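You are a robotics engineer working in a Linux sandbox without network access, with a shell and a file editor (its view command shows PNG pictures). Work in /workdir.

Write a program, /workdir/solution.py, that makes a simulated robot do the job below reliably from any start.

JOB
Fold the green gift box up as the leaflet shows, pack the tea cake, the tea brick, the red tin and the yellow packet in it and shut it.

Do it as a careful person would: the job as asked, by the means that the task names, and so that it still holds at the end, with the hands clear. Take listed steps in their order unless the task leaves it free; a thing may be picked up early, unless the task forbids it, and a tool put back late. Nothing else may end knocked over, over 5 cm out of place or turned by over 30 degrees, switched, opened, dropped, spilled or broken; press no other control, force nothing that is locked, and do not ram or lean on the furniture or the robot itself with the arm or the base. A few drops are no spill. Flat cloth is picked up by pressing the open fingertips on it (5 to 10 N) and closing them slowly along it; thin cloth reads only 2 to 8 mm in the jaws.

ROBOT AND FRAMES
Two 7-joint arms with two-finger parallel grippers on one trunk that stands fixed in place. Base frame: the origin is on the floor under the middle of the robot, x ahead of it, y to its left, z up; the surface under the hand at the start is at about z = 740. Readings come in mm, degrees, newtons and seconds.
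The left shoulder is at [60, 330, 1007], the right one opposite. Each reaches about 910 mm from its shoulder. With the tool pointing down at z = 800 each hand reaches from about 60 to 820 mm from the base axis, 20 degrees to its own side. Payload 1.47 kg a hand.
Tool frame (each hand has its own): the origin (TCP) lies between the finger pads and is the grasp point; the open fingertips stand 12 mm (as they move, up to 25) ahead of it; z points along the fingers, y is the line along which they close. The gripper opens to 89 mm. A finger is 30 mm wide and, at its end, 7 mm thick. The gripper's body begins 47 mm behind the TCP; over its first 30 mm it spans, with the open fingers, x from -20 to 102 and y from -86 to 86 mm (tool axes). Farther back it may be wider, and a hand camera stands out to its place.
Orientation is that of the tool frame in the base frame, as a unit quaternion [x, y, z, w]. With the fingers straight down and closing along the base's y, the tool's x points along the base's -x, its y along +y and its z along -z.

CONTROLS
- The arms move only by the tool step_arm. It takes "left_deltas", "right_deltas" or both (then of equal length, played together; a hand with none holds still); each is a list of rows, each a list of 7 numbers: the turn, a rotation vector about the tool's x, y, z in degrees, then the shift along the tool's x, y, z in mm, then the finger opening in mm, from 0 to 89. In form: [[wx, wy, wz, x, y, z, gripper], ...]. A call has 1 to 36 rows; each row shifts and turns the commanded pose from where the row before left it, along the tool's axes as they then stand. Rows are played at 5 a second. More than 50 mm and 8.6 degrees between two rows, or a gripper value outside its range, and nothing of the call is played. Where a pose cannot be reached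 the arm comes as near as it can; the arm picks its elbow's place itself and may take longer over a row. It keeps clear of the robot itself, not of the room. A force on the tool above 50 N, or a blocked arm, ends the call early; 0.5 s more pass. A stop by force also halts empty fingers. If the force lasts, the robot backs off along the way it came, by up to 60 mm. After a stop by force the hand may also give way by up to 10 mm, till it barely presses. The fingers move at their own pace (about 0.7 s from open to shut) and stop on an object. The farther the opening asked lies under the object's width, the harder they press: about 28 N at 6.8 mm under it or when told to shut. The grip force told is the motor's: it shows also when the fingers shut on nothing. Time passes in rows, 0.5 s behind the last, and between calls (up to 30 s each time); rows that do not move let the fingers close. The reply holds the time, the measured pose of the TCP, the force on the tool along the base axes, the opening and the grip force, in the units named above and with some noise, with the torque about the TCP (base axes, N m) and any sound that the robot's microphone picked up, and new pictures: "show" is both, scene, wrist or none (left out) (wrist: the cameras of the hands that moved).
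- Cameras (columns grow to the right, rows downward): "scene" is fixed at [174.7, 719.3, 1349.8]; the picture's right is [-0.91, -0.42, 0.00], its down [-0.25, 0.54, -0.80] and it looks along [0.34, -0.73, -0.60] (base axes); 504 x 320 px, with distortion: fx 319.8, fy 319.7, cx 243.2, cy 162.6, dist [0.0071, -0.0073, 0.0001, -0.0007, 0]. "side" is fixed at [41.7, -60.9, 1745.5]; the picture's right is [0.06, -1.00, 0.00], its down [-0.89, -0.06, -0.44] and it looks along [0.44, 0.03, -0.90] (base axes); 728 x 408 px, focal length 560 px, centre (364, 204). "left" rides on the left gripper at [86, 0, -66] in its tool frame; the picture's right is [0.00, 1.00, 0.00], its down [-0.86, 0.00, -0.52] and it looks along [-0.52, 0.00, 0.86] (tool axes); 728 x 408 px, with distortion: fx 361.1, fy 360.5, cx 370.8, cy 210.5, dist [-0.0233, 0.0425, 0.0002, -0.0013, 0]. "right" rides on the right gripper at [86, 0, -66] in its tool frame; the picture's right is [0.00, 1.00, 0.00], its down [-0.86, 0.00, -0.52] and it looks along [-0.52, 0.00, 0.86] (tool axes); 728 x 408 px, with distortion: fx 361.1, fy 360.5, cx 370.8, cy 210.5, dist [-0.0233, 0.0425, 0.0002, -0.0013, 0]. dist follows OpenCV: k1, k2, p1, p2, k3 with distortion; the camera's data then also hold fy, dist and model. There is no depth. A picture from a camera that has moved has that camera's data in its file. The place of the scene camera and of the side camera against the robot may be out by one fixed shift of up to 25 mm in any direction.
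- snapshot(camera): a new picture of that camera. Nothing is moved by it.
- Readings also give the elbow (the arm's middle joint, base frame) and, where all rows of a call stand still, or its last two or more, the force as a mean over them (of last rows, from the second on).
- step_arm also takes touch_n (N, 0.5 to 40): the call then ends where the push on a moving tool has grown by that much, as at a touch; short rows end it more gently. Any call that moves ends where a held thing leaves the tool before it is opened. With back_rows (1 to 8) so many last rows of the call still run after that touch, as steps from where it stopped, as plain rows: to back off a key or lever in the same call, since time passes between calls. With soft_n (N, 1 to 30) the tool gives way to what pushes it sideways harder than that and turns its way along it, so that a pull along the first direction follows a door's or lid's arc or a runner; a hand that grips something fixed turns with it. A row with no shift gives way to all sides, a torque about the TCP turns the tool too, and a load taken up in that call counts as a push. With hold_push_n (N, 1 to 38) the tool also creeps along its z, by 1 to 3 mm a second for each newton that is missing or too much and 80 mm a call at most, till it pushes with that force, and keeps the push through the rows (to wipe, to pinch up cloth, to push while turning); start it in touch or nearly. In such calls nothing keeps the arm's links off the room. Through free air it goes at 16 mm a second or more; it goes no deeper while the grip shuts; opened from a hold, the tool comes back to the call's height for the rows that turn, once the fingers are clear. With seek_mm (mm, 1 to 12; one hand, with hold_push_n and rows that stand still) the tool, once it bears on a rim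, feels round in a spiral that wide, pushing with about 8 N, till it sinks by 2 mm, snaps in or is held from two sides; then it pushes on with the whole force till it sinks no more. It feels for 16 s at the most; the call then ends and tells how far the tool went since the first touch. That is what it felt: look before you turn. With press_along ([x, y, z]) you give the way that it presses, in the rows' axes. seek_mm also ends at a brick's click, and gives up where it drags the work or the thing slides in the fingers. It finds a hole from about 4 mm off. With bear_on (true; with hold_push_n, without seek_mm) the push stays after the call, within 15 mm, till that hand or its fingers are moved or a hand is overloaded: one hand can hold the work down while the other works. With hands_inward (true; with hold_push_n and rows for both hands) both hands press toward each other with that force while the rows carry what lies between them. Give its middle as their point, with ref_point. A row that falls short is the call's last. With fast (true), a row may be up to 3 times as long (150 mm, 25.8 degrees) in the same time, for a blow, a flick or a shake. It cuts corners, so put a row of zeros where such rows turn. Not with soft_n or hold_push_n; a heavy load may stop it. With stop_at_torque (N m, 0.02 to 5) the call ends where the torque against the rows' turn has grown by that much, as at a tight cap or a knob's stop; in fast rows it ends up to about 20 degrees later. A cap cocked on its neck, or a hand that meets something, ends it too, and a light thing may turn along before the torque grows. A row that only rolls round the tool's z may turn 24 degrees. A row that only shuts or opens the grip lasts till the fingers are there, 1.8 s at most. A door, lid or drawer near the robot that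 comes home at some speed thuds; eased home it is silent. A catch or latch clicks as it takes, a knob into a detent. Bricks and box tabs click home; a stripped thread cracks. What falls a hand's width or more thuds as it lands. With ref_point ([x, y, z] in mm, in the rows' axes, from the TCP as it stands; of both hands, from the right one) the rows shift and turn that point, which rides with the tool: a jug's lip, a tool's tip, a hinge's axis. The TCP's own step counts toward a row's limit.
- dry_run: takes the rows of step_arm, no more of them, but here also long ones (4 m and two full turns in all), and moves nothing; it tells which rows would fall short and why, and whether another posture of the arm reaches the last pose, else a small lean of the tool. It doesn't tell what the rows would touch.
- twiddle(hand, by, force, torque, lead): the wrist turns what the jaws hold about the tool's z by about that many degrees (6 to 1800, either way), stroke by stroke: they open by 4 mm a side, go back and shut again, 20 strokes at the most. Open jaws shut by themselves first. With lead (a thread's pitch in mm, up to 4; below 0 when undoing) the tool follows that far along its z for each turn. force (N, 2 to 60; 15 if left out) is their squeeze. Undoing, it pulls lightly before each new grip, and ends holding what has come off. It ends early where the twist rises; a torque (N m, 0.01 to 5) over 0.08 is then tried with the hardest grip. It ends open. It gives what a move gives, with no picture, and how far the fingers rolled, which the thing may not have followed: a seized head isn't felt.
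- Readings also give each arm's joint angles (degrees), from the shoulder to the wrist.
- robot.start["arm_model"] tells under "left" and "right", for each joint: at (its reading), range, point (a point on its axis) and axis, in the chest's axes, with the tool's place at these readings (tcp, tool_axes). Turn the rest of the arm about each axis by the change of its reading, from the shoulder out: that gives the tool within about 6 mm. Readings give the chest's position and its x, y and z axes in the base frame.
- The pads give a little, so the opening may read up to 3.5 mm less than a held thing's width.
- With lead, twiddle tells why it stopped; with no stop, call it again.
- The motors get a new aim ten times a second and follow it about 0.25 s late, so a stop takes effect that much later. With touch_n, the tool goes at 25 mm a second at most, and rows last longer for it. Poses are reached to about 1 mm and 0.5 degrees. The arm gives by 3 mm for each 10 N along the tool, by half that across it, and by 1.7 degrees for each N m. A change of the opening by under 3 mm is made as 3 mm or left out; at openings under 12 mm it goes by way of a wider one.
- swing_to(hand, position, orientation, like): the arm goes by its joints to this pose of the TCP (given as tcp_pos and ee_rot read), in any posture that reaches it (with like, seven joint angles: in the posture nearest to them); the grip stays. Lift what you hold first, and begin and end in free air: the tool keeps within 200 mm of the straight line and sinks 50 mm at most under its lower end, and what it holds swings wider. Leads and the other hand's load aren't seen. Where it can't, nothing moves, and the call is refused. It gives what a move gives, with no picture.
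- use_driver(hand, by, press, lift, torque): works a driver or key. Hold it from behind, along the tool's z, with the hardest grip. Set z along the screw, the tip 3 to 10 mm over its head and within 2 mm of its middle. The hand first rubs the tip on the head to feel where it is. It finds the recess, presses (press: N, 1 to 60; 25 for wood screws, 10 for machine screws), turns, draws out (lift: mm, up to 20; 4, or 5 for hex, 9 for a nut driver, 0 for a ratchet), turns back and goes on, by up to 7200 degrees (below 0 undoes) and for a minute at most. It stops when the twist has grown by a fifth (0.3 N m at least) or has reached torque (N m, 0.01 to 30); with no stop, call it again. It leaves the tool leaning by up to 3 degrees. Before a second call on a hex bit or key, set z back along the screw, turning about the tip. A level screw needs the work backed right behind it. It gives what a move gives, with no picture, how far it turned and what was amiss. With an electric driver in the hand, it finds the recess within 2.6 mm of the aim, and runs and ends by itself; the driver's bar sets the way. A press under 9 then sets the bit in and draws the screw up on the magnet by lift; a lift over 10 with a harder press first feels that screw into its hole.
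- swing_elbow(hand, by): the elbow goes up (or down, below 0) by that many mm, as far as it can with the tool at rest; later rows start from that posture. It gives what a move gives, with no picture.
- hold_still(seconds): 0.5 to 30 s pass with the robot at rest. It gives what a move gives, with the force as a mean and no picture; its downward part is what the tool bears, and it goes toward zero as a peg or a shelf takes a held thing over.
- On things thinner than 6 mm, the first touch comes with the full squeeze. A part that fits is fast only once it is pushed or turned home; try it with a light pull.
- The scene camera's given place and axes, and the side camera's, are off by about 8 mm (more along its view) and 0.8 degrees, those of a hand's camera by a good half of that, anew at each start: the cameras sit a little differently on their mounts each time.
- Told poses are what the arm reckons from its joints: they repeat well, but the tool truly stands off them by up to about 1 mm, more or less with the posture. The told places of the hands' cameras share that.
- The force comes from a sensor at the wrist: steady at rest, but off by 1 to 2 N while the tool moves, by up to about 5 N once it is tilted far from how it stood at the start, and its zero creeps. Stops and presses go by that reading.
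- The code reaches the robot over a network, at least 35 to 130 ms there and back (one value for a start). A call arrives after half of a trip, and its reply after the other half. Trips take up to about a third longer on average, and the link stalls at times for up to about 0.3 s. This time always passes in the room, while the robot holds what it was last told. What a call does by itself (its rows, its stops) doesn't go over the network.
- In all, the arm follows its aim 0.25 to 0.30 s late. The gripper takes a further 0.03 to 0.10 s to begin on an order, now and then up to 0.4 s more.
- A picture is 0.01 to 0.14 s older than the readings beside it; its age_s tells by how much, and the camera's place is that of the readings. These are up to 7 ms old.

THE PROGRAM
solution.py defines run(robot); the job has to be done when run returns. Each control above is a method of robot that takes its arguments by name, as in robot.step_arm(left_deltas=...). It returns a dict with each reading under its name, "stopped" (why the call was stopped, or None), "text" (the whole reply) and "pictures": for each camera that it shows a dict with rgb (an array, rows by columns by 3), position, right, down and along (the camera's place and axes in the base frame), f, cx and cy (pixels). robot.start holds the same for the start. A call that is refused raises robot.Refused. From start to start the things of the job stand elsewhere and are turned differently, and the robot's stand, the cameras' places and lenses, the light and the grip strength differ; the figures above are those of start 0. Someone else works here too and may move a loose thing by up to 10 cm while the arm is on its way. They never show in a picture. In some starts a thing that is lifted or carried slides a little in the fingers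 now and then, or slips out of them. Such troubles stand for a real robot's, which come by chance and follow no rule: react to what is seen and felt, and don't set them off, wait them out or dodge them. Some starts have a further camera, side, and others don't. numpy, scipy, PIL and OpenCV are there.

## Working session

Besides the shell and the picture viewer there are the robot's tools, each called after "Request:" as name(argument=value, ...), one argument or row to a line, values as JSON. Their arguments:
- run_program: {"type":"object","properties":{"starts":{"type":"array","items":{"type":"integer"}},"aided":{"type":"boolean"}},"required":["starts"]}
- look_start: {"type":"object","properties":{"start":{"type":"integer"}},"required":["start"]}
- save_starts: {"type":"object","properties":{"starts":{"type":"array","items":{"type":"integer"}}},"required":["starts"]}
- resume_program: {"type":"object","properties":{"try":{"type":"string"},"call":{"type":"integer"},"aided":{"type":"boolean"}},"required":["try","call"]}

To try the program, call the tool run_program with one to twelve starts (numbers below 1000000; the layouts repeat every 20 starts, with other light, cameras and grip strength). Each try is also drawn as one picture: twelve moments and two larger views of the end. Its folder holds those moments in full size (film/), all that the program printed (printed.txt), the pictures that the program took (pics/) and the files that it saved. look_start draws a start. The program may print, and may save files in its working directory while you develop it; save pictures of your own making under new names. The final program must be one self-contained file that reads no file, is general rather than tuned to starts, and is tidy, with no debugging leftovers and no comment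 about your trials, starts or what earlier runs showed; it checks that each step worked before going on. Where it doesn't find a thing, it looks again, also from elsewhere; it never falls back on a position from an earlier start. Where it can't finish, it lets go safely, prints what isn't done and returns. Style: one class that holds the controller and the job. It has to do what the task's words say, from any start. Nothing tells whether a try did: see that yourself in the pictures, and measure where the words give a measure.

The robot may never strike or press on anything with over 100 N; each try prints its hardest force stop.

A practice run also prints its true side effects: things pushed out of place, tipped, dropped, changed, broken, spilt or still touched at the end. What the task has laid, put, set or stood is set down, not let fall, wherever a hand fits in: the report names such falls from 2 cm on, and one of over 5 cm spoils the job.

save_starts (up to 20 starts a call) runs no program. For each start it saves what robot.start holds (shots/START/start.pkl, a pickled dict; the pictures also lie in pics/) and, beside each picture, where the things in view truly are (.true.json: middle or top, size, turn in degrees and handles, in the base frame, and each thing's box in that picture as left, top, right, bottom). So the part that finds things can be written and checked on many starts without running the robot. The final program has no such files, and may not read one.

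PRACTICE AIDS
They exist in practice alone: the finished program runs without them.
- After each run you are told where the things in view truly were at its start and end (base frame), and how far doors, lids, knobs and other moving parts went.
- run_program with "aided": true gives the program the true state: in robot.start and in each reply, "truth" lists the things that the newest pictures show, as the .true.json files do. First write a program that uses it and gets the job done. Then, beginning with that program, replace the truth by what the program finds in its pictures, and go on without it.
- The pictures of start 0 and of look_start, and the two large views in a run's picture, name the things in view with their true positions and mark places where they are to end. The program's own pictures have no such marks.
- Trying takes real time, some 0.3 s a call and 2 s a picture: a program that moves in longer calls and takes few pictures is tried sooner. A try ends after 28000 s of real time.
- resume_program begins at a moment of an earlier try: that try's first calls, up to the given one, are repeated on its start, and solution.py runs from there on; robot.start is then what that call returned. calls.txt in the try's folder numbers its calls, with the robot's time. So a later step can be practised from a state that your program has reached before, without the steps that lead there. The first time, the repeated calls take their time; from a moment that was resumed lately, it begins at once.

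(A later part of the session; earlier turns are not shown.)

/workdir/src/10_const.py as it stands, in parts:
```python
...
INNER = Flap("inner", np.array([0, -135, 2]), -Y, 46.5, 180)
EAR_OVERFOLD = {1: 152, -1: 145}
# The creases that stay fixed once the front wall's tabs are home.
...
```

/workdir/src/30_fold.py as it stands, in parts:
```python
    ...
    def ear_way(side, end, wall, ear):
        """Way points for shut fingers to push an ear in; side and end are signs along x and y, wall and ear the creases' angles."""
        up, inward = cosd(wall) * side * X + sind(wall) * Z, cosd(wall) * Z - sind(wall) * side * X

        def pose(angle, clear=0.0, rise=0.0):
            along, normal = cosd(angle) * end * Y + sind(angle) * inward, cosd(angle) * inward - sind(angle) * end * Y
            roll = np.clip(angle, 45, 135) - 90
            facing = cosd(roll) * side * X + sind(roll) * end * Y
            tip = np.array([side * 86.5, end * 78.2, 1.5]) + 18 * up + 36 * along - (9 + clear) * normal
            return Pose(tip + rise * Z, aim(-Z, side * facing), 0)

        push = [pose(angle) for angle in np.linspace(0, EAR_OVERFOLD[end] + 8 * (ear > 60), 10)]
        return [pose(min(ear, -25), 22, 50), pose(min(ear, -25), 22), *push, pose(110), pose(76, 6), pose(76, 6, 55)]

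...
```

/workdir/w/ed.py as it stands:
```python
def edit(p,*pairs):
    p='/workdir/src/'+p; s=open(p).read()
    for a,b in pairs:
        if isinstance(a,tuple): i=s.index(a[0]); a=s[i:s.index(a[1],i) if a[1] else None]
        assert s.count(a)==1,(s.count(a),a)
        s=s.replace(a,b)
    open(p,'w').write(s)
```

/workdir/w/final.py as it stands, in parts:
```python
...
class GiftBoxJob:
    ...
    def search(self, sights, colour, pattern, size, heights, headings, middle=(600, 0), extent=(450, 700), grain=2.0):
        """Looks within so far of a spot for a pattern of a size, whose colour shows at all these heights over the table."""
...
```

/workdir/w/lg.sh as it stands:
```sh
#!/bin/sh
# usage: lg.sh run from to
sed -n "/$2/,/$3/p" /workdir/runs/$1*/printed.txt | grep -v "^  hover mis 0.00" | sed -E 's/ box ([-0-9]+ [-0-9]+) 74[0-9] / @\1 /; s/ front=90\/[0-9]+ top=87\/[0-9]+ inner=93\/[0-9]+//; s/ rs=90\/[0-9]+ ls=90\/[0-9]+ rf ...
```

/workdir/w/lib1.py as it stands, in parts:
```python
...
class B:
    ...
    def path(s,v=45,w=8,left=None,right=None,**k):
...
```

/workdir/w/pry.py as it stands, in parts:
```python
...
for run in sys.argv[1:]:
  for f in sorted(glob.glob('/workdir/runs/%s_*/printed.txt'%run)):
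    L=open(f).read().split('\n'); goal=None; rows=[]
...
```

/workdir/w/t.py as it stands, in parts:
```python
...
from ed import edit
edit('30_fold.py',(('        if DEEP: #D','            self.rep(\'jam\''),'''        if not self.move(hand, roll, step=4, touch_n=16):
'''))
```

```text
  look mis 0.002 vs truth 3.0 -4.0 1.0 vs last 3.0 -4.0 1.0 front=90 top=87 inner=93 back=18 lid=2 tuck=80 rs=90 ls=90 rfe=90 lfe=90 rbe=96 lbe=88 rw=84 lw=85
pair 24 ('left', 22, 18, 67, 0, 0, 0)
  hover mis 0.004 vs truth -1.6 -0.8 -0.4 vs last -1.6 -0.8 -0.4
  press l [  3.1 -82.6  46.8] F[ 3.6 -3.2 18.4] g37.1
  hover mis 0.022 vs truth -3.9 7.4 0.4 vs last -3.9 7.4 0.4
  shift 7.3
  push r [ 0.4 -9.5 95.2] F[-0.   0.9  0.7] g36.0
  tuck r [  0.2 -19.7  73. ] F[-1.4  0.6  2.1] g36.0 l [  2.2 -82.8  47.8] F[ 3.7 -3.  18.6] g37.7
  press r [  0.  -22.1  53.3] F[1.1 0.8 3.1] g36.0
  free r [  0.  -23.3  90.9] F[-0.1 -0.3 -0.6] g35.7
  look mis 0.003 vs truth 0.5 -1.1 -0.4 vs last 0.5 -1.1 -0.4 front=90 top=87 inner=93 back=90 lid=90 tuck=88 rs=90 ls=90 rfe=90 lfe=90 rbe=96 lbe=89 rw=87 lw=88
The box is folded, packed and shut.
end t=1298 cpu=211 19:52:50

start 179: the program ran to its end; ended at 1199 s after 503 calls; force stops 0; side effects: none; picture: runs/082_start179/film.png
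truly, at the start (base frame, mm): green gift box middle [414.0, 21.0, 741.0], turned -21.0 degrees; tea cake middle [642.0, 427.0, 750.0], turned 126.0 degrees; green gift box inside top [414.0, 22.0, 743.0], turned -21.0 degrees; tea brick middle [333.0, -417.0, 749.0], turned -167.0 degrees; red tin middle [336.0, 464.0, 750.0], turned -125.0 degrees; yellow packet middle [366.0, -264.0, 750.0], turned 141.0 degrees; green gift box left lid wing middle [396.0, 251.0, 741.0], turned to 0.0 degrees (shut 90.0, open 0.0); green gift box front wall middle [376.0, -78.0, 741.0], turned to -0.0 degrees (shut 90.0, open 0.0); green gift box wall top middle [366.0, -103.0, 741.0], turned to -0.0 degrees (shut 90.0, open 0.0); green gift box inner wall middle [356.0, -127.0, 741.0], turned to 0.0 degrees (shut 90.0, open 0.0); green gift box lid flap middle [522.0, 301.0, 741.0], turned to 0.0 degrees (shut 90.0, open 0.0); green gift box lid middle [488.0, 212.0, 741.0], turned to 0.0 degrees (shut 90.0, open 0.0); green gift box right front ear middle [477.0, -119.0, 741.0], turned to -0.0 degrees (shut 90.0, open 0.0); green gift box left front ear middle [272.0, -40.0, 741.0], turned to -0.0 degrees (shut 90.0, open 0.0); green gift box left back ear middle [349.0, 158.0, 741.0], turned to 0.0 degrees (shut 90.0, open 0.0); green gift box right side middle [516.0, -19.0, 741.0], turned to 0.0 degrees (shut 90.0, open 0.0)
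truly, at the end (base frame, mm): green gift box middle [430.0, -13.0, 741.0], turned -3.0 degrees; tea cake middle [392.0, -42.0, 753.0], turned 78.0 degrees; green gift box inside top [430.0, -11.0, 743.0], turned -3.0 degrees; tea brick middle [466.0, -45.0, 752.0], turned 87.0 degrees; red tin middle [396.0, 23.0, 753.0], turned -127.0 degrees; yellow packet middle [470.0, 23.0, 753.0], turned 177.0 degrees; green gift box wall top middle [427.0, -91.0, 789.0], turned to 88.8 degrees (shut 90.0, open 0.0); green gift box front wall middle [426.0, -94.0, 765.0], turned to 89.4 degrees (shut 90.0, open 0.0); green gift box right front ear middle [484.0, -94.0, 765.0], turned to 89.6 degrees (shut 90.0, open 0.0); green gift box inner wall middle [427.0, -87.0, 765.0], turned to 90.3 degrees (shut 90.0, open 0.0); green gift box left front ear middle [369.0, -88.0, 765.0], turned to 89.6 degrees (shut 90.0, open 0.0); green gift box lid flap middle [427.0, -84.0, 763.0], turned to 88.4 degrees (shut 90.0, open 0.0); green gift box back wall middle [434.0, 69.0, 765.0], turned to 90.6 degrees (shut 90.0, open 0.0); green gift box left back ear middle [374.0, 67.0, 765.0], turned to 91.8 degrees (shut 90.0, open 0.0); green gift box right back ear middle [494.0, 62.0, 765.0], turned to 92.0 degrees (shut 90.0, open 0.0); green gift box lid middle [430.0, -8.0, 785.0], turned to 91.9 degrees (shut 90.0, open 0.0)
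truly, parts that move: green gift box left lid wing turns from 90 (shut) to 0 (open) degrees: 0 at the start, 0 to 144.2 on the way, 87.7 at the end; green gift box front wall turns from 90 (shut) to 0 (open) degrees: -0 at the start, -0.1 to 90.6 on the way, 89.4 at the end; green gift box wall top turns from 90 (shut) to 0 (open) degrees: -0 at the start, -0 to 97.5 on the way, 88.8 at the end; green gift box inner wall turns from 90 (shut) to 0 (open) degrees: 0 at the start, -0.1 to 109 on the way, 90.3 at the end; green gift box lid flap turns from 90 (shut) to 0 (open) degrees: 0 at the start, 0 to 141.1 on the way, 88.4 at the end; green gift box lid turns from 90 (shut) to 0 (open) degrees: 0 at the start, -1 to 91.9 on the way, 91.9 at the end; green gift box right front ear turns from 90 (shut) to 0 (open) degrees: -0 at the start, -33.6 to 150.5 on the way, 89.6 at the end; green gift box left front ear turns from 90 (shut) to 0 (open) degrees: -0 at the start, -55.4 to 153.6 on the way, 89.6 at the end
8 lw=84
== pack the red tin t=936 cpu=149
  grip l [-127.   481.8    2.7] F[-0.2 -0.  -0.1] g51.5
  down l [-36.7  37.2   5.2] F[-0.2 -0.   0.4] g51.5
  look mis 0.004 vs truth -0.1 -0.2 -0.1 vs last -0.1 -0.2 -0.1 front=90 top=87 inner=93 tuck=81 rs=90 ls=90 rfe=90 lfe=90 rbe=92 lbe=94 rw=88 lw=85
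== pack the yellow packet t=975 cpu=155
  grip l [ -67.1 -287.8    2.7] F[0.  0.  0.3] g49.7
  down l [37.2 37.9  4.6] F[-0.1 -0.   0.4] g49.7
  look mis 0.004 vs truth 0.1 0.1 0.0 vs last 0.1 0.1 0.0 front=90 top=87 inner=93 tuck=81 rs=90 ls=90 rfe=90 lfe=90 rbe=93 lbe=93 rw=88 lw=85
== lift the lid t=1015 cpu=162
pair 28 ('right', 22, 22, 106, 0, 0, 0)
  hover mis 0.002 vs truth 0.2 2.1 -0.2 vs last 0.2 2.1 -0.2
  press r [ -2.3 -83.9  47.2] F[ 0.1 -2.  17.7] g37.3
  hover mis 0.009 vs truth -3.1 2.0 0.2 vs last -3.1 2.0 0.2
  shift 4.6
  pinch l [ 82.7 213.9  19.8] F[-1.9 -0.1 -0.1] g2.8 r [ -2.3 -83.7  47.1] F[-0.  -1.5 17.2] g36.8
  lift l [ 83.7 134.9 125.2] F[ 0.3  4.7 -5.3] g3.2 r [ -2.2 -84.6  46.9] F[-0.2 -2.3 17. ] g36.8
  look mis 0.005 vs truth 1.4 1.4 -0.9 vs last 1.4 1.4 -0.9 front=90 top=87 inner=93 back=18 lid=3 tuck=82 rs=90 ls=90 rfe=90 lfe=90 rbe=93 lbe=94 rw=86 lw=84
== shut the lid t=1067 cpu=171
pair 28 ('right', 22, 24, 62, 0, 0, 0)
  hover mis 0.001 vs truth 0.4 1.7 -0.1 vs last 0.4 1.7 -0.1
  press r [ -2.5 -83.2  48.1] F[-1.6 -2.4 17.3] g36.3
  hover mis 0.005 vs truth -0.2 -0.2 0.1 vs last -0.2 -0.2 0.1
  lost stopped in row 11 (right hand): the held thing left the tool l F[-0.6  0.1  0.1] lag[-133.4   10.8    1.3] r F[-0.1 -0.6  1.7] lag[-3.4 -1.  -7.8]
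  spread l [-59.   34.6  36.3] F[0.  0.  0.1] g0.0
  look mis 0.003 vs truth -2.8 7.7 1.7 vs last -2.8 7.7 1.7 front=90 top=87 inner=93 back=18 lid=2 tuck=82 rs=90 ls=90 rfe=90 lfe=90 rbe=93 lbe=94 rw=86 lw=84
pair 28 ('right', 22, 23, 67, 0, 0, 0)
  hover mis 0.003 vs truth 0.5 1.6 -0.2 vs last 0.5 1.6 -0.2
  press r [ -1.3 -82.9  47.8] F[-1.4 -2.5 20.9] g36.8
  hover mis 0.025 vs truth -2.1 -2.3 0.0 vs last -2.1 -2.3 0.0
  push l [ 0.7 -9.3 95.8] F[0.5 1.4 1. ] g36.3
  tuck l [  0.8 -19.8  73. ] F[0.4 0.7 1.9] g36.3 r [ -1.1 -83.4  48.6] F[-1.  -4.2 20.8] g37.3
  press l [  1.2 -22.1  53.6] F[-1.1  2.3  5.2] g36.3
  free l [  1.  -21.9  91.2] F[0.1 0.1 0. ] g36.3
  look mis 0.008 vs truth 0.4 0.8 0.4 vs last 0.4 0.8 0.4 front=90 top=87 inner=93 back=91 lid=102 tuck=88 rs=90 ls=90 rfe=90 lfe=90 rbe=95 lbe=94 rw=88 lw=90
The box is folded, packed and shut.
end t=1199 cpu=187 19:50:13

start 187: the program ran to its end; ended at 1319 s after 539 calls; force stops 1, the hardest at 50 N; side effects: none; picture: runs/082_start187/film.png
truly, at the start (base frame, mm): green gift box middle [527.0, 160.0, 741.0], turned 169.0 degrees; tea cake middle [485.0, 462.0, 750.0], turned -17.0 degrees; green gift box inside top [526.0, 159.0, 743.0], turned 169.0 degrees; tea brick middle [686.0, -163.0, 749.0], turned 86.0 degrees; red tin middle [594.0, 413.0, 750.0], turned 107.0 degrees; yellow packet middle [327.0, -131.0, 750.0], turned 113.0 degrees; green gift box inner wall middle [557.0, 316.0, 741.0], turned to 0.0 degrees (shut 90.0, open 0.0); green gift box wall top middle [552.0, 290.0, 741.0], turned to -0.0 degrees (shut 90.0, open 0.0); green gift box right front ear middle [440.0, 287.0, 741.0], turned to -0.0 degrees (shut 90.0, open 0.0); green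 gift box lid flap middle [468.0, -135.0, 741.0], turned to 0.0 degrees (shut 90.0, open 0.0); green gift box front wall middle [547.0, 264.0, 741.0], turned to -0.0 degrees (shut 90.0, open 0.0); green gift box lid middle [487.0, -41.0, 741.0], turned to 0.0 degrees (shut 90.0, open 0.0); green gift box right lid wing middle [388.0, -25.0, 741.0], turned to 0.0 degrees (shut 90.0, open 0.0); green gift box left lid wing middle [584.0, -64.0, 741.0], turned to 0.0 degrees (shut 90.0, open 0.0); green gift box back wall middle [506.0, 57.0, 741.0], turned to -0.0 degrees (shut 90.0, open 0.0); green gift box left front ear middle [655.0, 244.0, 741.0], turned to -0.0 degrees (shut 90.0, open 0.0)
truly, at the end (base frame, mm): green gift box middle [534.0, 152.0, 741.0], turned 170.0 degrees; tea cake middle [575.0, 179.0, 753.0], turned 18.0 degrees; green gift box inside top [534.0, 151.0, 743.0], turned 170.0 degrees; tea brick middle [500.0, 190.0, 752.0], turned 80.0 degrees; red tin middle [565.0, 111.0, 753.0], turned 97.0 degrees; yellow packet middle [491.0, 122.0, 753.0], turned 170.0 degrees; green gift box right front ear middle [491.0, 239.0, 765.0], turned to 89.6 degrees (shut 90.0, open 0.0); green gift box wall top middle [547.0, 230.0, 789.0], turned to 88.7 degrees (shut 90.0, open 0.0); green gift box front wall middle [548.0, 233.0, 765.0], turned to 89.4 degrees (shut 90.0, open 0.0); green gift box inner wall middle [547.0, 226.0, 766.0], turned to 90.4 degrees (shut 90.0, open 0.0); green gift box lid flap middle [546.0, 223.0, 763.0], turned to 88.4 degrees (shut 90.0, open 0.0); green gift box right side middle [448.0, 167.0, 765.0], turned to 89.6 degrees (shut 90.0, open 0.0); green gift box right lid wing middle [452.0, 164.0, 767.0], turned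 to 87.7 degrees (shut 90.0, open 0.0); green gift box left front ear middle [604.0, 220.0, 765.0], turned to 89.6 degrees (shut 90.0, open 0.0); green gift box lid middle [533.0, 148.0, 785.0], turned to 91.9 degrees (shut 90.0, open 0.0); green gift box right back ear middle [461.0, 87.0, 765.0], turned to 93.6 degrees (shut 90.0, open 0.0)
truly, parts that move: green gift box inner wall turns from 90 (shut) to 0 (open) degrees: 0 at the start, 0 to 108.1 on the way, 90.4 at the end; green gift box wall top turns from 90 (shut) to 0 (open) degrees: -0 at the start, -0.7 to 97.9 on the way, 88.7 at the end; green gift box right front ear turns from 90 (shut) to 0 (open) degrees: -0 at the start, -49.7 to 154.2 on the way, 89.6 at the end; green gift box lid flap turns from 90 (shut) to 0 (open) degrees: 0 at the start, 0 to 143.1 on the way, 88.4 at the end; green gift box front wall turns from 90 (shut) to 0 (open) degrees: -0 at the start, -0.2 to 90.5 on the way, 89.4 at the end; green gift box lid turns from 90 (shut) to 0 (open) degrees: 0 at the start, -1 to 91.9 on the way, 91.9 at the end; green gift box right lid wing turns from 90 (shut) to 0 (open) degrees: 0 at the start, 0 to 142.5 on the way, 87.7 at the end; green gift box left lid wing turns from 90 (shut) to 0 (open) degrees: 0 at the start, 0 to 144 on the way, 87.7 at the end
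2.3 -81.9  46.7] F[ 3.3 -3.5 18.8] g37.1
  lift r [ 82.7 134.5 124.4] F[ 0.2  3.2 -0.6] g3.1 l [  2.3 -79.8  47. ] F[ 1.3 -1.3 18.2] g36.7
  look mis 0.003 vs truth 0.5 -1.7 -0.3 vs last 0.5 -1.7 -0.3 front=90 top=87 inner=93 back=20 lid=1 tuck=83 rs=90 ls=90 rfe=90 lfe=90 rbe=94 lbe=93 rw=84 lw=84
== shut the lid t=1101 cpu=190
pair 28 ('left', 22, 24, 62, 0, 0, 0)
  hover mis 0.002 vs truth 1.2 -0.4 0.1 vs last 1.2 -0.4 0.1
  press l [  2.2 -82.7  47.2] F[ 1.5 -1.4 17.5] g36.7
  hover mis 0.008 vs truth 1.7 0.3 -0.5 vs last 1.7 0.3 -0.5
  spread r [-58.2  35.1  35.5] F[-0.1 -0.1 -0.2] g0.0
  look mis 0.003 vs truth 0.6 -3.7 0.4 vs last 0.6 -3.7 0.4 front=90 top=87 inner=93 back=20 lid=1 tuck=83 rs=90 ls=90 rfe=90 lfe=90 rbe=94 lbe=93 rw=84 lw=84
pair 28 ('left', 22, 22, 67, 0, 0, 0)
  hover mis 0.003 vs truth 1.5 -0.5 0.1 vs last 1.5 -0.5 0.1
  press l [  2.3 -82.3  46.8] F[ 1.5 -3.  19.4] g36.3
swing stopped right stopped (left hand): the held thing left the tool; the commanded pose is now the measured one [ 120.4  -47.7  -73.3  103.7  -23.5   77.3 -126.9] [ 17.7  -6.7  -6.6 139.1  41.1  43.7  81.9]
Trouble while trying to shut the lid: the right arm was stopped on its way.
  look mis 0.003 vs truth 0.7 -0.6 -0.0 vs last 0.7 -0.6 -0.0 front=90 top=87 inner=93 back=18 lid=3 tuck=83 rs=90 ls=90 rfe=90 lfe=90 rbe=94 lbe=93 rw=84 lw=83
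== shut the lid t=1180 cpu=204
pair 26 ('left', 22, 24, 80, 0, 0, 2)
  hover mis 0.004 vs truth 1.3 -0.7 0.3 vs last 1.3 -0.7 0.3
  press l [  2.1 -81.1  47.5] F[ 2.  -3.6 19.8] g36.7
  hover mis 0.008 vs truth 1.9 0.2 -0.4 vs last 1.9 0.2 -0.4
  spread r [-58.8  55.9  35.4] F[-0.2  0.3  0. ] g0.0
  look mis 0.005 vs truth 1.2 -4.3 0.7 vs last 1.2 -4.3 0.7 front=90 top=87 inner=93 back=19 lid=2 tuck=83 rs=90 ls=90 rfe=90 lfe=90 rbe=95 lbe=93 rw=83 lw=84
pair 24 ('left', 22, 18, 67, 0, 0, 0)
  hover mis 0.003 vs truth 1.3 0.3 0.1 vs last 1.3 0.3 0.1
  press l [  1.8 -82.   47.3] F[ 0.3 -2.6 17.8] g37.1
  hover mis 0.014 vs truth -0.8 1.9 0.1 vs last -0.8 1.9 0.1
  push r [ -0.8 -11.   96.1] F[0.6 1.6 1.2] g35.9
  tuck r [ -2.  -20.3  74.8] F[0.7 4.4 4.9] g35.9 l [  1.4 -82.3  48.3] F[ 1.5 -4.1 18.9] g37.1
  press r [ -1.7 -23.1  53.7] F[0.4 2.1 3.6] g35.9
  free r [ -1.5 -23.5  91.5] F[0.2 0.1 0.4] g35.5
  look mis 0.005 vs truth 0.6 -0.8 -0.5 vs last 0.6 -0.8 -0.5 front=90 top=87 inner=93 back=89 lid=96 tuck=88 rs=90 ls=90 rfe=90 lfe=90 rbe=99 lbe=94 rw=88 lw=88
The box is folded, packed and shut.
end t=1320 cpu=223 19:53:52

start 197: the program ran to its end; ended at 1240 s after 523 calls; force stops 0; side effects: none; picture: runs/082_start197/film.png
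truly, at the start (base frame, mm): green gift box middle [442.0, 172.0, 741.0], turned 167.0 degrees; tea cake middle [468.0, 459.0, 750.0], turned 158.0 degrees; green gift box inside top [442.0, 171.0, 743.0], turned 167.0 degrees; tea brick middle [418.0, -205.0, 749.0], turned 11.0 degrees; red tin middle [286.0, 424.0, 750.0], turned -150.0 degrees; yellow packet middle [266.0, -248.0, 750.0], turned 90.0 degrees; green gift box left lid wing middle [492.0, -53.0, 741.0], turned to 0.0 degrees (shut 90.0, open 0.0); green gift box lid middle [395.0, -27.0, 741.0], turned to 0.0 degrees (shut 90.0, open 0.0); green gift box lid flap middle [373.0, -120.0, 741.0], turned to 0.0 degrees (shut 90.0, open 0.0); green gift box left back ear middle [525.0, 45.0, 741.0], turned to 0.0 degrees (shut 90.0, open 0.0); green gift box back wall middle [418.0, 70.0, 741.0], turned to -0.0 degrees (shut 90.0, open 0.0); green gift box right lid wing middle [297.0, -7.0, 741.0], turned to 0.0 degrees (shut 90.0, open 0.0); green gift box inner wall middle [479.0, 327.0, 741.0], turned to 0.0 degrees (shut 90.0, open 0.0); green gift box wall top middle [473.0, 301.0, 741.0], turned to -0.0 degrees (shut 90.0, open 0.0); green gift box front wall middle [467.0, 275.0, 741.0], turned to -0.0 degrees (shut 90.0, open 0.0); green gift box right front ear middle [360.0, 302.0, 741.0], turned to -0.0 degrees (shut 90.0, open 0.0)
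truly, at the end (base frame, mm): green gift box middle [478.0, 168.0, 741.0], turned 170.0 degrees; tea cake middle [520.0, 194.0, 753.0], turned -165.0 degrees; green gift box inside top [478.0, 166.0, 743.0], turned 170.0 degrees; tea brick middle [447.0, 207.0, 752.0], turned 80.0 degrees; red tin middle [506.0, 127.0, 753.0], turned -115.0 degrees; yellow packet middle [436.0, 139.0, 753.0], turned 79.0 degrees; green gift box wall top middle [493.0, 245.0, 789.0], turned to 88.3 degrees (shut 90.0, open 0.0); green gift box right front ear middle [436.0, 255.0, 765.0], turned to 89.6 degrees (shut 90.0, open 0.0); green gift box front wall middle [493.0, 248.0, 765.0], turned to 89.4 degrees (shut 90.0, open 0.0); green gift box inner wall middle [492.0, 241.0, 766.0], turned to 90.9 degrees (shut 90.0, open 0.0); green gift box lid flap middle [491.0, 238.0, 763.0], turned to 88.3 degrees (shut 90.0, open 0.0); green gift box left front ear middle [549.0, 234.0, 765.0], turned to 89.6 degrees (shut 90.0, open 0.0); green gift box right side middle [393.0, 183.0, 765.0], turned to 89.7 degrees (shut 90.0, open 0.0); green gift box right lid wing middle [397.0, 180.0, 767.0], turned to 87.8 degrees (shut 90.0, open 0.0); green gift box lid middle [478.0, 163.0, 785.0], turned to 92.0 degrees (shut 90.0, open 0.0); green gift box left lid wing middle [559.0, 150.0, 767.0], turned to 87.7 degrees (shut 90.0, open 0.0)
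truly, parts that move: green gift box left lid wing turns from 90 (shut) to 0 (open) degrees: 0 at the start, 0 to 145.3 on the way, 87.7 at the end; green gift box lid turns from 90 (shut) to 0 (open) degrees: 0 at the start, -0.9 to 92 on the way, 92 at the end; green gift box lid flap turns from 90 (shut) to 0 (open) degrees: 0 at the start, 0 to 141.2 on the way, 88.3 at the end; green gift box left back ear turns from 90 (shut) to 0 (open) degrees: 0 at the start, -36.8 to 152.2 on the way, 90 at the end; green gift box back wall turns from 90 (shut) to 0 (open) degrees: -0 at the start, -0.8 to 90.6 on the way, 90.5 at the end; green gift box right lid wing turns from 90 (shut) to 0 (open) degrees: 0 at the start, 0 to 145.9 on the way, 87.8 at the end; green gift box inner wall turns from 90 (shut) to 0 (open) degrees: 0 at the start, 0 to 107.7 on the way, 90.9 at the end; green gift box wall top turns from 90 (shut) to 0 (open) degrees: -0 at the start, -0.1 to 97.9 on the way, 88.3 at the end
-0.1 -0.0 vs last -0.0 -0.1 -0.0 front=90 top=87 inner=93 tuck=80 rs=90 ls=90 rfe=90 lfe=90 rbe=97 lbe=89 rw=85 lw=87
== pack the red tin t=983 cpu=158
plan left 11 True 0
  grip l [ 237.3 -207.3    3.1] F[0.1 0.1 0. ] g52.1
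  down l [-35.7  37.    5.1] F[0.2 0.1 0.2] g52.1
  look mis 0.002 vs truth 0.1 -0.1 -0.1 vs last 0.1 -0.1 -0.1 front=90 top=87 inner=93 tuck=81 rs=90 ls=90 rfe=90 lfe=90 rbe=96 lbe=89 rw=85 lw=87
== pack the yellow packet t=1017 cpu=165
plan right 1 False 0
  grip r [117.5 455.7   2.8] F[-0.   0.1 -0.1] g49.6
  down r [35.8 38.1  4.5] F[0.7 0.8 2.5] g49.6
  look mis 0.002 vs truth -0.3 0.1 0.1 vs last -0.3 0.1 0.1 front=90 top=87 inner=93 tuck=80 rs=90 ls=90 rfe=90 lfe=90 rbe=97 lbe=89 rw=85 lw=87
== lift the lid t=1060 cpu=172
pair 25 ('left', 22, 21, 73, 0, 0, 1)
  hover mis 0.001 vs truth 1.0 -1.7 -0.1 vs last 1.0 -1.7 -0.1
  press l [  1.8 -82.4  48.2] F[ 1.1 -3.  20.2] g37.2
  hover mis 0.001 vs truth -0.8 -0.5 0.2 vs last -0.8 -0.5 0.2
  pinch r [-82.4 213.3  19.4] F[-0.1 -0.5  0.1] g2.7 l [  1.7 -82.2  48.1] F[ 1.  -2.7 20.1] g37.2
  lift r [-83.9 134.2 125.1] F[-2.2  2.4 -0.8] g2.7 l [  1.6 -83.   47.9] F[ 0.6 -3.2 20.5] g37.2
  look mis 0.003 vs truth 0.9 -1.2 0.6 vs last 0.9 -1.2 0.6 front=90 top=87 inner=93 back=17 lid=4 tuck=81 rs=90 ls=90 rfe=90 lfe=90 rbe=97 lbe=89 rw=85 lw=84
== shut the lid t=1106 cpu=178
pair 28 ('left', 22, 24, 62, 0, 0, 0)
  hover mis 0.001 vs truth 0.9 -1.8 -0.3 vs last 0.9 -1.8 -0.3
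  press l [  1.3 -82.1  48.3] F[ 0.4 -2.4 19.9] g37.2
  hover mis 0.006 vs truth 1.3 -1.9 -0.2 vs last 1.3 -1.9 -0.2
  spread r [-58.1  34.6  36.3] F[-0.1  0.1 -0.3] g0.0
  look mis 0.004 vs truth 0.7 -2.2 1.0 vs last 0.7 -2.2 1.0 front=90 top=87 inner=93 back=19 tuck=82 rs=90 ls=90 rfe=90 lfe=90 rbe=96 lbe=89 rw=86 lw=84
pair 28 ('left', 22, 22, 67, 0, 0, 0)
  hover mis 0.003 vs truth 0.9 -1.9 -0.2 vs last 0.9 -1.9 -0.2
  press l [  2.2 -81.7  48.3] F[ 2.6 -2.6 20.6] g37.2
  hover mis 0.017 vs truth 1.7 4.2 -0.7 vs last 1.7 4.2 -0.7
  shift 5.5
  push r [ -1.1 -10.1  93.6] F[-0.4  1.1  0.8] g36.3
  tuck r [ -1.7 -18.8  71.1] F[-0.4  2.2  3.4] g36.3 l [  2.  -82.   49.3] F[ 3.7 -4.8 21.2] g37.6
  press r [ -1.6 -22.2  53.6] F[1.6 2.8 6.1] g36.3
  free r [ -1.3 -22.5  89.3] F[-0.2 -0.1 -0.2] g35.9
  look mis 0.003 vs truth 1.4 -2.0 -0.2 vs last 1.4 -2.0 -0.2 front=90 top=87 inner=93 back=91 lid=89 tuck=89 rs=90 ls=90 rfe=90 lfe=90 rbe=98 lbe=91 rw=88 lw=88
The box is folded, packed and shut.
end t=1240 cpu=196 19:51:18
```

View /workdir/runs/082_start167/film.png

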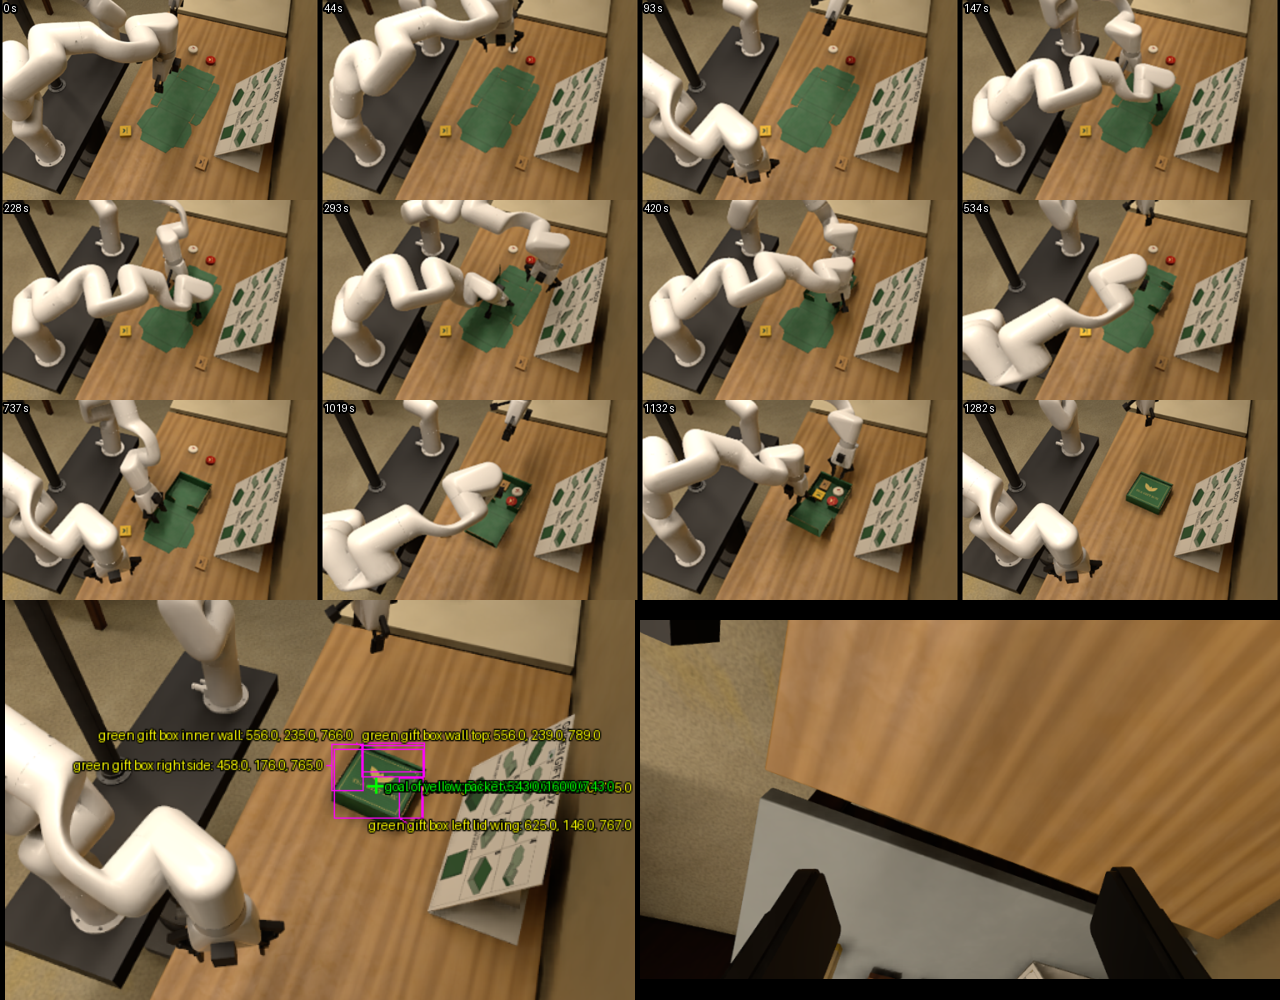

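```bash
cd /workdir; grep -H "Trouble\|CUT\|swing stopped\|swing refused" runs/082_*/printed.txt | sed -E 's/runs\/082_start//; s/\/printed.txt//; s/; the commanded pose is now the measured one//; s/\(the readings are from after the stop\)//' | cut -c1-170; python3 w/pry.py 082 | cut -c1-150; for s in 163 167 187; do grep -B5 -m1 "CUT" runs/082_start$s/printed.txt | sed -E 's/  +/ /g' | cut -c1-130; done
```

```text
162:swing refused right it found no way there; nothing moved [57.9 39.6  0.6 73.9 -8.8 65.5 -7.5] [-10.  -20.    0.  130.    0.   70.   -7.5]
162:swing refused left it found no way there; nothing moved [-10.2 -20.2   0.1 130.1   0.1  69.9  52.4] [  89.6  -51.1  -63.7  113.3  -19.2   86.7 -147.6]
162:swing refused left it found no way there; nothing moved [-10.2 -20.2   0.1 130.1   0.1  69.9  52.4] [  89.6  -51.1  -63.7  113.3  -19.2   86.7 -147.6]
162:swing refused left it found no way there; nothing moved [  95.7  -43.6  -61.2   92.5  -13.1  101.1 -146.3] [  89.6  -51.1  -63.7  113.3  -19.2   86.7 -147.6]
162:swing refused left it found no way there; nothing moved [ -10.6  -20.     0.4  130.     0.3   70.  -147.9] [  89.6  -51.1  -63.7  113.3  -19.2   86.7 -147.6]
163:CUT [] stopped in row 9 (right hand): the force on the tool passed its limit at 50 N 
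163:Trouble while trying to lock the front wall: a hand met too much resistance.
167:CUT [] stopped in row 5 (right hand): the force on the tool passed its limit at 50 N 
167:Trouble while trying to raise the right side: a hand met too much resistance.
167:Trouble while trying to pack the tea cake: the tea cake is not between the fingers.
167:CUT [] stopped in row 3 (left hand): the force on the tool passed its limit at 50 N 
169:Trouble while trying to raise the right side: the right side slips off the finger.
169:Trouble while trying to pack the red tin: the red tin slipped out.
170:Trouble while trying to shut the lid: the box seems to have moved.
177:swing refused right it found no way there; nothing moved [ 60.   28.    1.1  92.8  -9.7  57.4 -10.5] [-10.  -20.    0.  130.    0.   70.  -10.5]
177:Trouble while trying to shut the lid: the box seems to have moved.
179:swing refused right it found no way there; nothing moved [ 65.   26.9  -1.2  99.8 -38.7  45.9 -87. ] [-10. -20.   0. 130.   0.  70. -87.]
187:CUT [] stopped in row 10 (right hand): the force on the tool passed its limit at 50 N 
187:Trouble while trying to raise the right side: a hand met too much resistance.
187:swing stopped right stopped (left hand): the held thing left the tool [ 120.4  -47.7  -73.3  103.7  -23.5   77.3 -126.9] [ 17.7  -6.7  -6.6 139.1  41.1  43.7  81.9]
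187:Trouble while trying to shut the lid: the right arm was stopped on its way.
197:Trouble while trying to pack the tea cake: the tea cake is not between the fingers.
 over l [-61.8 -54.3 23.8] F[ 0.5 -0.1 -0.1] g0.0
 look mis 0.001 vs truth -0.0 -0.5 -0.1 vs last -0.0 -0.5 -0.1 rs=79 ls=78 rfe=86 lfe=88 rbe=98 lbe=85
== lock the front wall t=432 cpu=83
pair 25 ('right', 22, 23, 38, 0, 1, 0)
 hover mis 0.012 vs truth -2.0 -1.2 0.3 vs last -2.0 -1.2 0.3
CUT [] stopped in row 9 (right hand): the force on the tool passed its limit at 50 N (the readings are from after the stop); the c
 edge l [104.2 -11.6 3.1] F[ 5. -0.3 7.2] g57.3
 edge l [103.7 -11.6 2.7] F[9.7 1. 8. ] g57.9
 preload l [103.4 -11.7 2.5] F[12.8 1.3 2.4] g58.5
 preload l [103.1 -11.8 2.5] F[13.8 2.1 2.9] g58.5
 preload l [102.8 -11.9 2.4] F[14.7 0.7 3.7] g58.8
CUT [] stopped in row 5 (right hand): the force on the tool passed its limit at 50 N (the readings are from after the stop); the c
 edge l [104.1 -12.6 2.5] F[2.7 1.1 3. ] g56.9
 edge l [103.2 -12.8 1.9] F[8.4 1. 4.5] g58.1
 preload l [102.9 -12.4 2.1] F[11.6 -0.2 -0.3] g58.5
 preload l [102.7 -12.5 2.1] F[12.7 1.1 -0.2] g58.5
 preload l [102.2 -13. 1.8] F[14.7 1.1 0.8] g59.3
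CUT [] stopped in row 10 (right hand): the force on the tool passed its limit at 50 N (the readings are from after the stop); the Traceback (most recent call last):
  File "/workdir/w/pry.py", line 10, in <module>
    elif l.startswith('  press') and goal.startswith('raise') and cur:
                                     ^^^^^^^^^^^^^^^
AttributeError: 'NoneType' object has no attribute 'startswith'
```

```bash
cd /workdir; cat > w/pry2.py <<'E'
import sys,glob,re,numpy as np,collections
st=collections.defaultdict(lambda:[0,0,0,0])
for run in sys.argv[1:]:
  for f in sorted(glob.glob('/workdir/runs/%s_*/printed.txt'%run)):
    for sec in re.split(r'== (?=raise|turn|lock|pack|lift|shut)',open(f).read())[1:]:
        if not sec.startswith('raise'): continue
        if 'make room' in sec: sec=sec[:sec.index('\n')]+sec[sec.rindex('\npair'):]
        m=re.search(r"pair (-?\d+) \('(\w)\w+', (-?\d+), (-?\d+), (-?\d+), (\d), (\d), (\d)",sec)
        if not m: continue
        res=''
        for l in sec.split('\n'):
            if 'laden' in l:
                a,b=[np.array(x.split(),float) for x in re.findall(r'\[(.*?)\]',l)]; res+='+' if np.linalg.norm(a-b)>1.2 else '-'
            if l.startswith('CUT'): res+='C'
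        goal=sec.split(' t=')[0][10:]; k=(goal.split()[-1],m[6]); s=st[k]; s[0]+=res.count('+'); s[1]+=res.count('-'); s[2]+=res.count('C'); s[3]+=1
        p=re.search(r'  press (.*)',sec)
        if 'C' in res or (m[6] in '12' and 'side' in goal): print(f.split('/')[3],goal,m.groups(),res,re.sub(' +',' ',p[1])[:70] if p else '')
for k in sorted(st): print(k,st[k])
E
python3 w/pry2.py 076 077 079 082
```

```text
076_start104 left side ('22', 'r', '22', '22', '46', '1', '1', '0') + r [11.6 43.4 9. ] F[ 7.5 -1.4 37.8] g62.5 box 513 -7 741 -158 0
076_start105 right side ('15', 'r', '22', '22', '46', '2', '1', '0') + r [-6.7 42.5 8.2] F[-4. 1.6 33.3] g64.0 box 540 105 741 174 0
076_start105 left side ('23', 'r', '22', '22', '46', '1', '1', '0') + r [10.3 44.6 9.4] F[ 7.7 -1.1 37.9] g62.3 box 545 105 741 173 0
076_start109 right side ('12', 'r', '22', '18', '46', '2', '1', '0') -+ r [-6. 43.3 7.8] F[-5. 0.1 35.2] g64.4 box 487 138 741 172 0
076_start109 left side ('23', 'r', '22', '22', '46', '1', '1', '0') + r [10. 45.7 9.2] F[ 7.1 -1.4 36.7] g62.4 box 494 138 741 170 0
076_start110 right side ('17', 'r', '22', '22', '46', '2', '1', '0') + r [-6.4 43.6 7.9] F[-5.4 0.7 35.9] g64.8 box 506 77 741 174 0
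076_start110 left side ('23', 'r', '22', '22', '46', '1', '1', '0') + r [11.2 44.1 9.3] F[ 6.7 -0.4 36.2] g62.8 box 509 77 741 173 0
076_start111 right side ('22', 'l', '22', '22', '46', '1', '1', '0') + l [ -5.1 -41.9 7.7] F[-5.6 -0.9 36.9] g64.4 box 533 18 741 -171 0
076_start115 right side ('22', 'l', '22', '22', '46', '1', '1', '0') + l [ -6.6 -42.5 8.6] F[-3. -1.3 40.3] g65.5 box 528 26 741 -173 0
077_start124 right side ('21', 'l', '23', '24', '27', '1', '1', '0') + l [-16.3 -13.8 7. ] F[-4.2 -3.3 38. ] g64.5 box 535 -5 741 -166 0
077_start131 right side ('22', 'l', '23', '24', '27', '1', '1', '0') + l [-16.5 -13.1 6.9] F[-2.9 -4. 38.6] g66.4 box 536 16 741 -172 0
077_start135 right side ('22', 'l', '23', '24', '27', '1', '1', '0') + l [-18.7 -13. 9.7] F[-3.1 -4. 40.4] g65.7 box 527 26 741 -173 0
079_start141 right side ('17', 'r', '22', '24', '27', '2', '1', '0') C r [-16.4 14.1 7.2] F[-3.6 3.8 35.8] g66.5
079_start141 right side ('13', 'l', '14', '23', '27', '1', '1', '0') + l [-18.2 -12.6 8.7] F[-2.5 -2. 37.8] g64.8
079_start147 right side ('13', 'r', '22', '24', '27', '2', '1', '0') -+ r [-17. 14.6 7.9] F[-1.4 5.5 33.3] g64.5
079_start151 right side ('22', 'l', '23', '24', '27', '1', '1', '0') + l [-17.4 -13.1 7.4] F[-3.4 -2.7 39.4] g65.5
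079_start155 right side ('22', 'l', '23', '24', '27', '1', '1', '0') + l [-16.4 -13.3 7. ] F[-3.7 -3.2 38.6] g66.0
079_start157 right side ('22', 'l', '22', '24', '27', '1', '1', '0') + l [-18.1 -13. 7.9] F[-3.3 -2.1 38.1] g64.4
082_start165 right side ('22', 'l', '22', '24', '27', '1', '1', '0') + l [-17.9 -11.9 8.6] F[-2. -2.9 38.8] g65.2
082_start167 right side ('13', 'r', '22', '24', '27', '2', '1', '0') C r [-17.6 14.6 8. ] F[-2.6 7. 33.6] g63.3
082_start167 right side ('8', 'r', '18', '24', '27', '2', '1', '0') + r [-16.4 13.7 8.1] F[-3. 5. 32.8] g63.6
082_start169 right side ('15', 'r', '22', '24', '27', '2', '1', '0') --- r [-17.3 13.6 7.4] F[-2.2 4.1 35.9] g67.2
082_start170 right side ('22', 'l', '23', '24', '27', '1', '1', '0') + l [-16.5 -13. 6.9] F[-3.4 -1.2 38.5] g65.5
082_start177 right side ('22', 'l', '22', '24', '27', '1', '1', '0') + l [-17.9 -12.9 8. ] F[-4.3 -0.2 37.1] g64.3
082_start187 right side ('13', 'r', '22', '24', '27', '2', '1', '0') C r [-17.5 12.6 7.5] F[-3.6 4.1 32.8] g65.5
082_start187 right side ('8', 'r', '18', '24', '27', '2', '1', '0') + r [-17.7 13.2 7.8] F[-2.9 4.2 33. ] g65.1
082_start197 right side ('22', 'l', '22', '24', '27', '1', '1', '0') -+ l [-17.8 -13. 7.9] F[-3.3 -1.1 37.3] g65.1
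('side', '0') [69, 0, 0, 70]
('side', '1') [17, 1, 0, 17]
('side', '2') [6, 5, 3, 10]
('side', '3') [4, 0, 0, 9]
('tuck', '0') [47, 0, 0, 47]
('wing', '0') [41, 2, 0, 41]
('wing', '1') [21, 19, 0, 25]
('wing', '2') [23, 1, 0, 23]
('wing', '3') [5, 16, 0, 9]
('wing', '4') [4, 2, 0, 4]
```

```bash
cd /workdir; cat > w/ears.py <<'E'
import sys,glob,re
for run in sys.argv[1:]:
  for f in sorted(glob.glob('/workdir/runs/%s_*/printed.txt'%run)):
    prev={}; out=[]
    for sec in open(f).read().split('== ')[1:]:
        looks=[l for l in sec.split('\n') if 'look mis' in l]
        if not looks: continue
        v={k:x for k,x in re.findall(r' (\w+)=(-?\d+(?:/-?\d+)?)',looks[-1])}
        if sec.startswith('turn the') and 'over' in sec:
            e='b' if 'back' in sec[:16] else 'f'
            for s in 'rl':
                k=s+e+'e'; a=int(prev.get(k,'0').split('/')[0])
                if a>60 and (a<85 if e=='b' else a<78): out.append('%s%s %s>%s'%(k,'L' if 'front' in prev and prev['front'][:2]=='90' else '',prev[k],v.get(k)))
        prev=v
    print(f.split('/')[3][:3],f.split('start')[1].split('/')[0],'end',prev.get('rbe'),prev.get('lbe'),*out) if out or max(int(prev.get(k,'0').split('/')[-1]) for k in ('rbe','lbe'))>96 else 0
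E
python3 w/ears.py 072 073 076 077 079 082; w/lg.sh 082_start163 "== turn the back" "== raise the right wing" | grep -v "hover\|edge\|preload" | cut -c1-150 | head -40
```

```text
073 90 end 98/98 99/98 lbe 84/144>99/166
073 92 end 99/99 99/99
073 94 end 102/102 95/95
076 109 end 96/98 102/102
077 138 end 101/99 98/96
079 144 end 102 98 lbe 80>98
082 163 end 97 103 lbeL 84>101
082 187 end 99 94
082 197 end 98 91
== turn the back ears in t=266 cpu=62
pair 27 ('left', 22, 22, 64, 0, 1, 0)
 press l [ 1.7 -104.7 8.7] F[ 0.9 2.3 27.1] g63.4
 over r [61.6 50.4 20. ] F[-0.6 0.4 0.1] g0.0
 over r [-61.6 49.5 19.6] F[0.7 0.2 0. ] g0.0
 look mis 0.002 vs truth 4.6 3.3 1.7 vs last 4.6 3.3 1.7 rs=80 ls=81 rfe=-24 lfe=-21 rbe=98 lbe=85
== turn the front ears in t=350 cpu=74
pair 26 ('right', 22, 21, 72, 0, 1, 0)
 press r [ 2.3 109.1 9. ] F[ 0.8 -0.2 29.2] g63.7
 over l [ 60.6 -54. 24.4] F[-0.5 -0.5 0.5] g0.0
 over l [-61.8 -54.3 23.8] F[ 0.5 -0.1 -0.1] g0.0
 look mis 0.001 vs truth -0.0 -0.5 -0.1 vs last -0.0 -0.5 -0.1 rs=79 ls=78 rfe=86 lfe=88 rbe=98 lbe=85
== lock the front wall t=432 cpu=83
pair 25 ('right', 22, 23, 38, 0, 1, 0)
CUT [] stopped in row 9 (right hand): the force on the tool passed its limit at 50 N (the readings are from after the stop)
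Trouble while trying to lock the front wall: a hand met too much resistance.
 look mis 0.001 vs truth -0.4 0.3 -0.0 vs last -0.4 0.3 -0.0 top=-3 inner=4 rs=79 ls=77 rfe=86 lfe=88 rbe=98 lbe=85
== lock the front wall t=465 cpu=101
pair 24 ('right', 21, 23, 38, 0, 1, 0)
 press r [ 2. 44.1 9.1] F[ 0.8 8.2 35.1] g31.7
 square l [ -0.1 -168.3 54.7] F[ 0.1 0.1 -0.3] g56.0
 first l [ 4. -127.2 45.1] F[-0.2 -3.2 0.8] g57.0
 laden [ 0. -3.1 0.7] [ 0.1 0.2 -0.2]
 pinch l [ 0.1 -90.1 47.8] F[ 2.8 -0.6 -0.1] g3.5
 behind l [ -0.4 -153.1 55.8] F[ 0.1 0.3 -0.1] g25.3
 up l [ -0.8 -70.7 50.9] F[-0.7 -1. 1.5] g31.7
 lost stopped in row 12 (left hand): the held thing left the tool; l F[ 0. -0.2 0.7] lag[-1.4 0.9 -2.9] r F[-0.2 1. 2.5] lag[ -4.8 -2.7 -14.2]
 roll l [ -1.5 -67. 12.6] F[-0.1 -0.5 4.5] g31.7
 clamp l [ -2.1 -73.6 9.3] F[0.8 3.8 6.6] g18.9
 clamp l [ -0.8 -78.5 9.7] F[ 4.1 -1.3 11.8] g9.6
 press l [ 0.4 -78. 49.3] F[ 2.2 0.3 22.9] g0.0 heard: click, click
 home 2 l [ -0.3 -78.4 64.7] F[ 0.2 0.4 -0.3] g0.0
 look mis 0.003 vs truth 0.8 1.8 0.3 vs last 0.8 1.8 0.3 front=90 top=87 inner=93 rs=90 ls=90 rfe=90 lfe=90 rbe=97 lbe=85
== raise the right wing t=586 cpu=110
== turn the back ears in t=825 cpu=142
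pair 27 ('right', 22, 22, 62, 0, 1, 0)
 press r [ 1.8 219.2 8.8] F[ 0.9 -0.8 28.3] g63.4
 over l [-64.3 48.1 19.6] F[ 2.9 1.5 -0.1] g0.0
 look mis 0.003 vs truth 0.1 0.4 -0.0 vs last 0.1 0.4 -0.0 front=90 top=87 inner=93 tuck=81 rs=90 ls=90 rfe=90 lfe=90 rbe=95 lbe=101 rw=86 lw=87
== pack the tea cake t=889 cpu=152
```

```bash
cd /workdir; python3 - <<'E'
import sys; sys.path.insert(0,'/workdir/w')
from ed import edit
edit('30_fold.py',("        push = [pose(angle) for angle in np.linspace(0, EAR_OVERFOLD[end] + 8 * (ear > 60), 10)]",
"        push = [pose(angle) for angle in np.linspace(0, EAR_OVERFOLD[end] + (np.clip(85 - ear, 1, 8) if ear > 60 else 0), 10)]"))
edit('10_const.py',("{1: 152, -1: 145}","{1: 151, -1: 145}"))
E
cd w; python3 res.py 082.167 | head -3; sed -n 28,62p ../runs/082_start167/calls.txt | tr '\n' ';'; python3 res.py 082.167 96 "sa=robot.step_arm
    def spy(**k):
        o=sa(**k)
        if o['right_tcp_pos'][2]<790: log('    ',list(k)[:2],len(list(k.values())[0]),'R',np.array(o['right_tcp_pos']),np.array(o['right_ft_force']),np.array(o['right_joint angles']),'L',np.array(o['left_ft_force']),np.array(o['left_elbow']),'ap %.0f'%b.apart('right',np.array([o['right_joint angles']]),60,np.array([o['left_joint angles']]),56),(o['stopped'] or '')[:40])
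        if o['stopped']: robot.snapshot(camera='scene'); robot.snapshot(camera='left'); robot.snapshot(camera='right'); log(o['text'][:900])
        return o
    t.step_arm=spy
    try: b.raise_flap(SIDES[0])
    except Failure as e: log(e)"
```

```text
0099.6 33 x=527 y=160 yaw=169 {}
0160.6 61 x=531 y=160 yaw=168 rs=-1 {}
0258.2 101 x=536 y=162 yaw=168 rs=90 rfe=-27 rbe=-28 {}
28 93.3 s swing_to;29 94.6 s step_arm;30 98.3 s swing_to;31 99.6 s step_arm;32 99.7 s snapshot;33 99.8 s snapshot;34 116.2 s swing_to;35 121.1 s swing_to;36 122.7 s step_arm;37 122.7 s snapshot;38 124.4 s step_arm;39 127.7 s step_arm;40 128.8 s step_arm;41 131.3 s swing_to;42 132.8 s step_arm;43 132.9 s snapshot;44 134.7 s step_arm;45 136.3 s step_arm;46 137.2 s step_arm;47 138.6 s step_arm;48 139.8 s step_arm;49 140.9 s step_arm;50 142.3 s step_arm;51 145.0 s step_arm;52 146.6 s step_arm;53 147.6 s step_arm;54 150.0 s swing_to;55 151.3 s step_arm;56 152.3 s step_arm;57 154.5 s swing_to;58 159.2 s swing_to;59 160.6 s step_arm;60 160.6 s snapshot;61 160.7 s snapshot;62 181.7 s swing_to;082_start167 call 33
```

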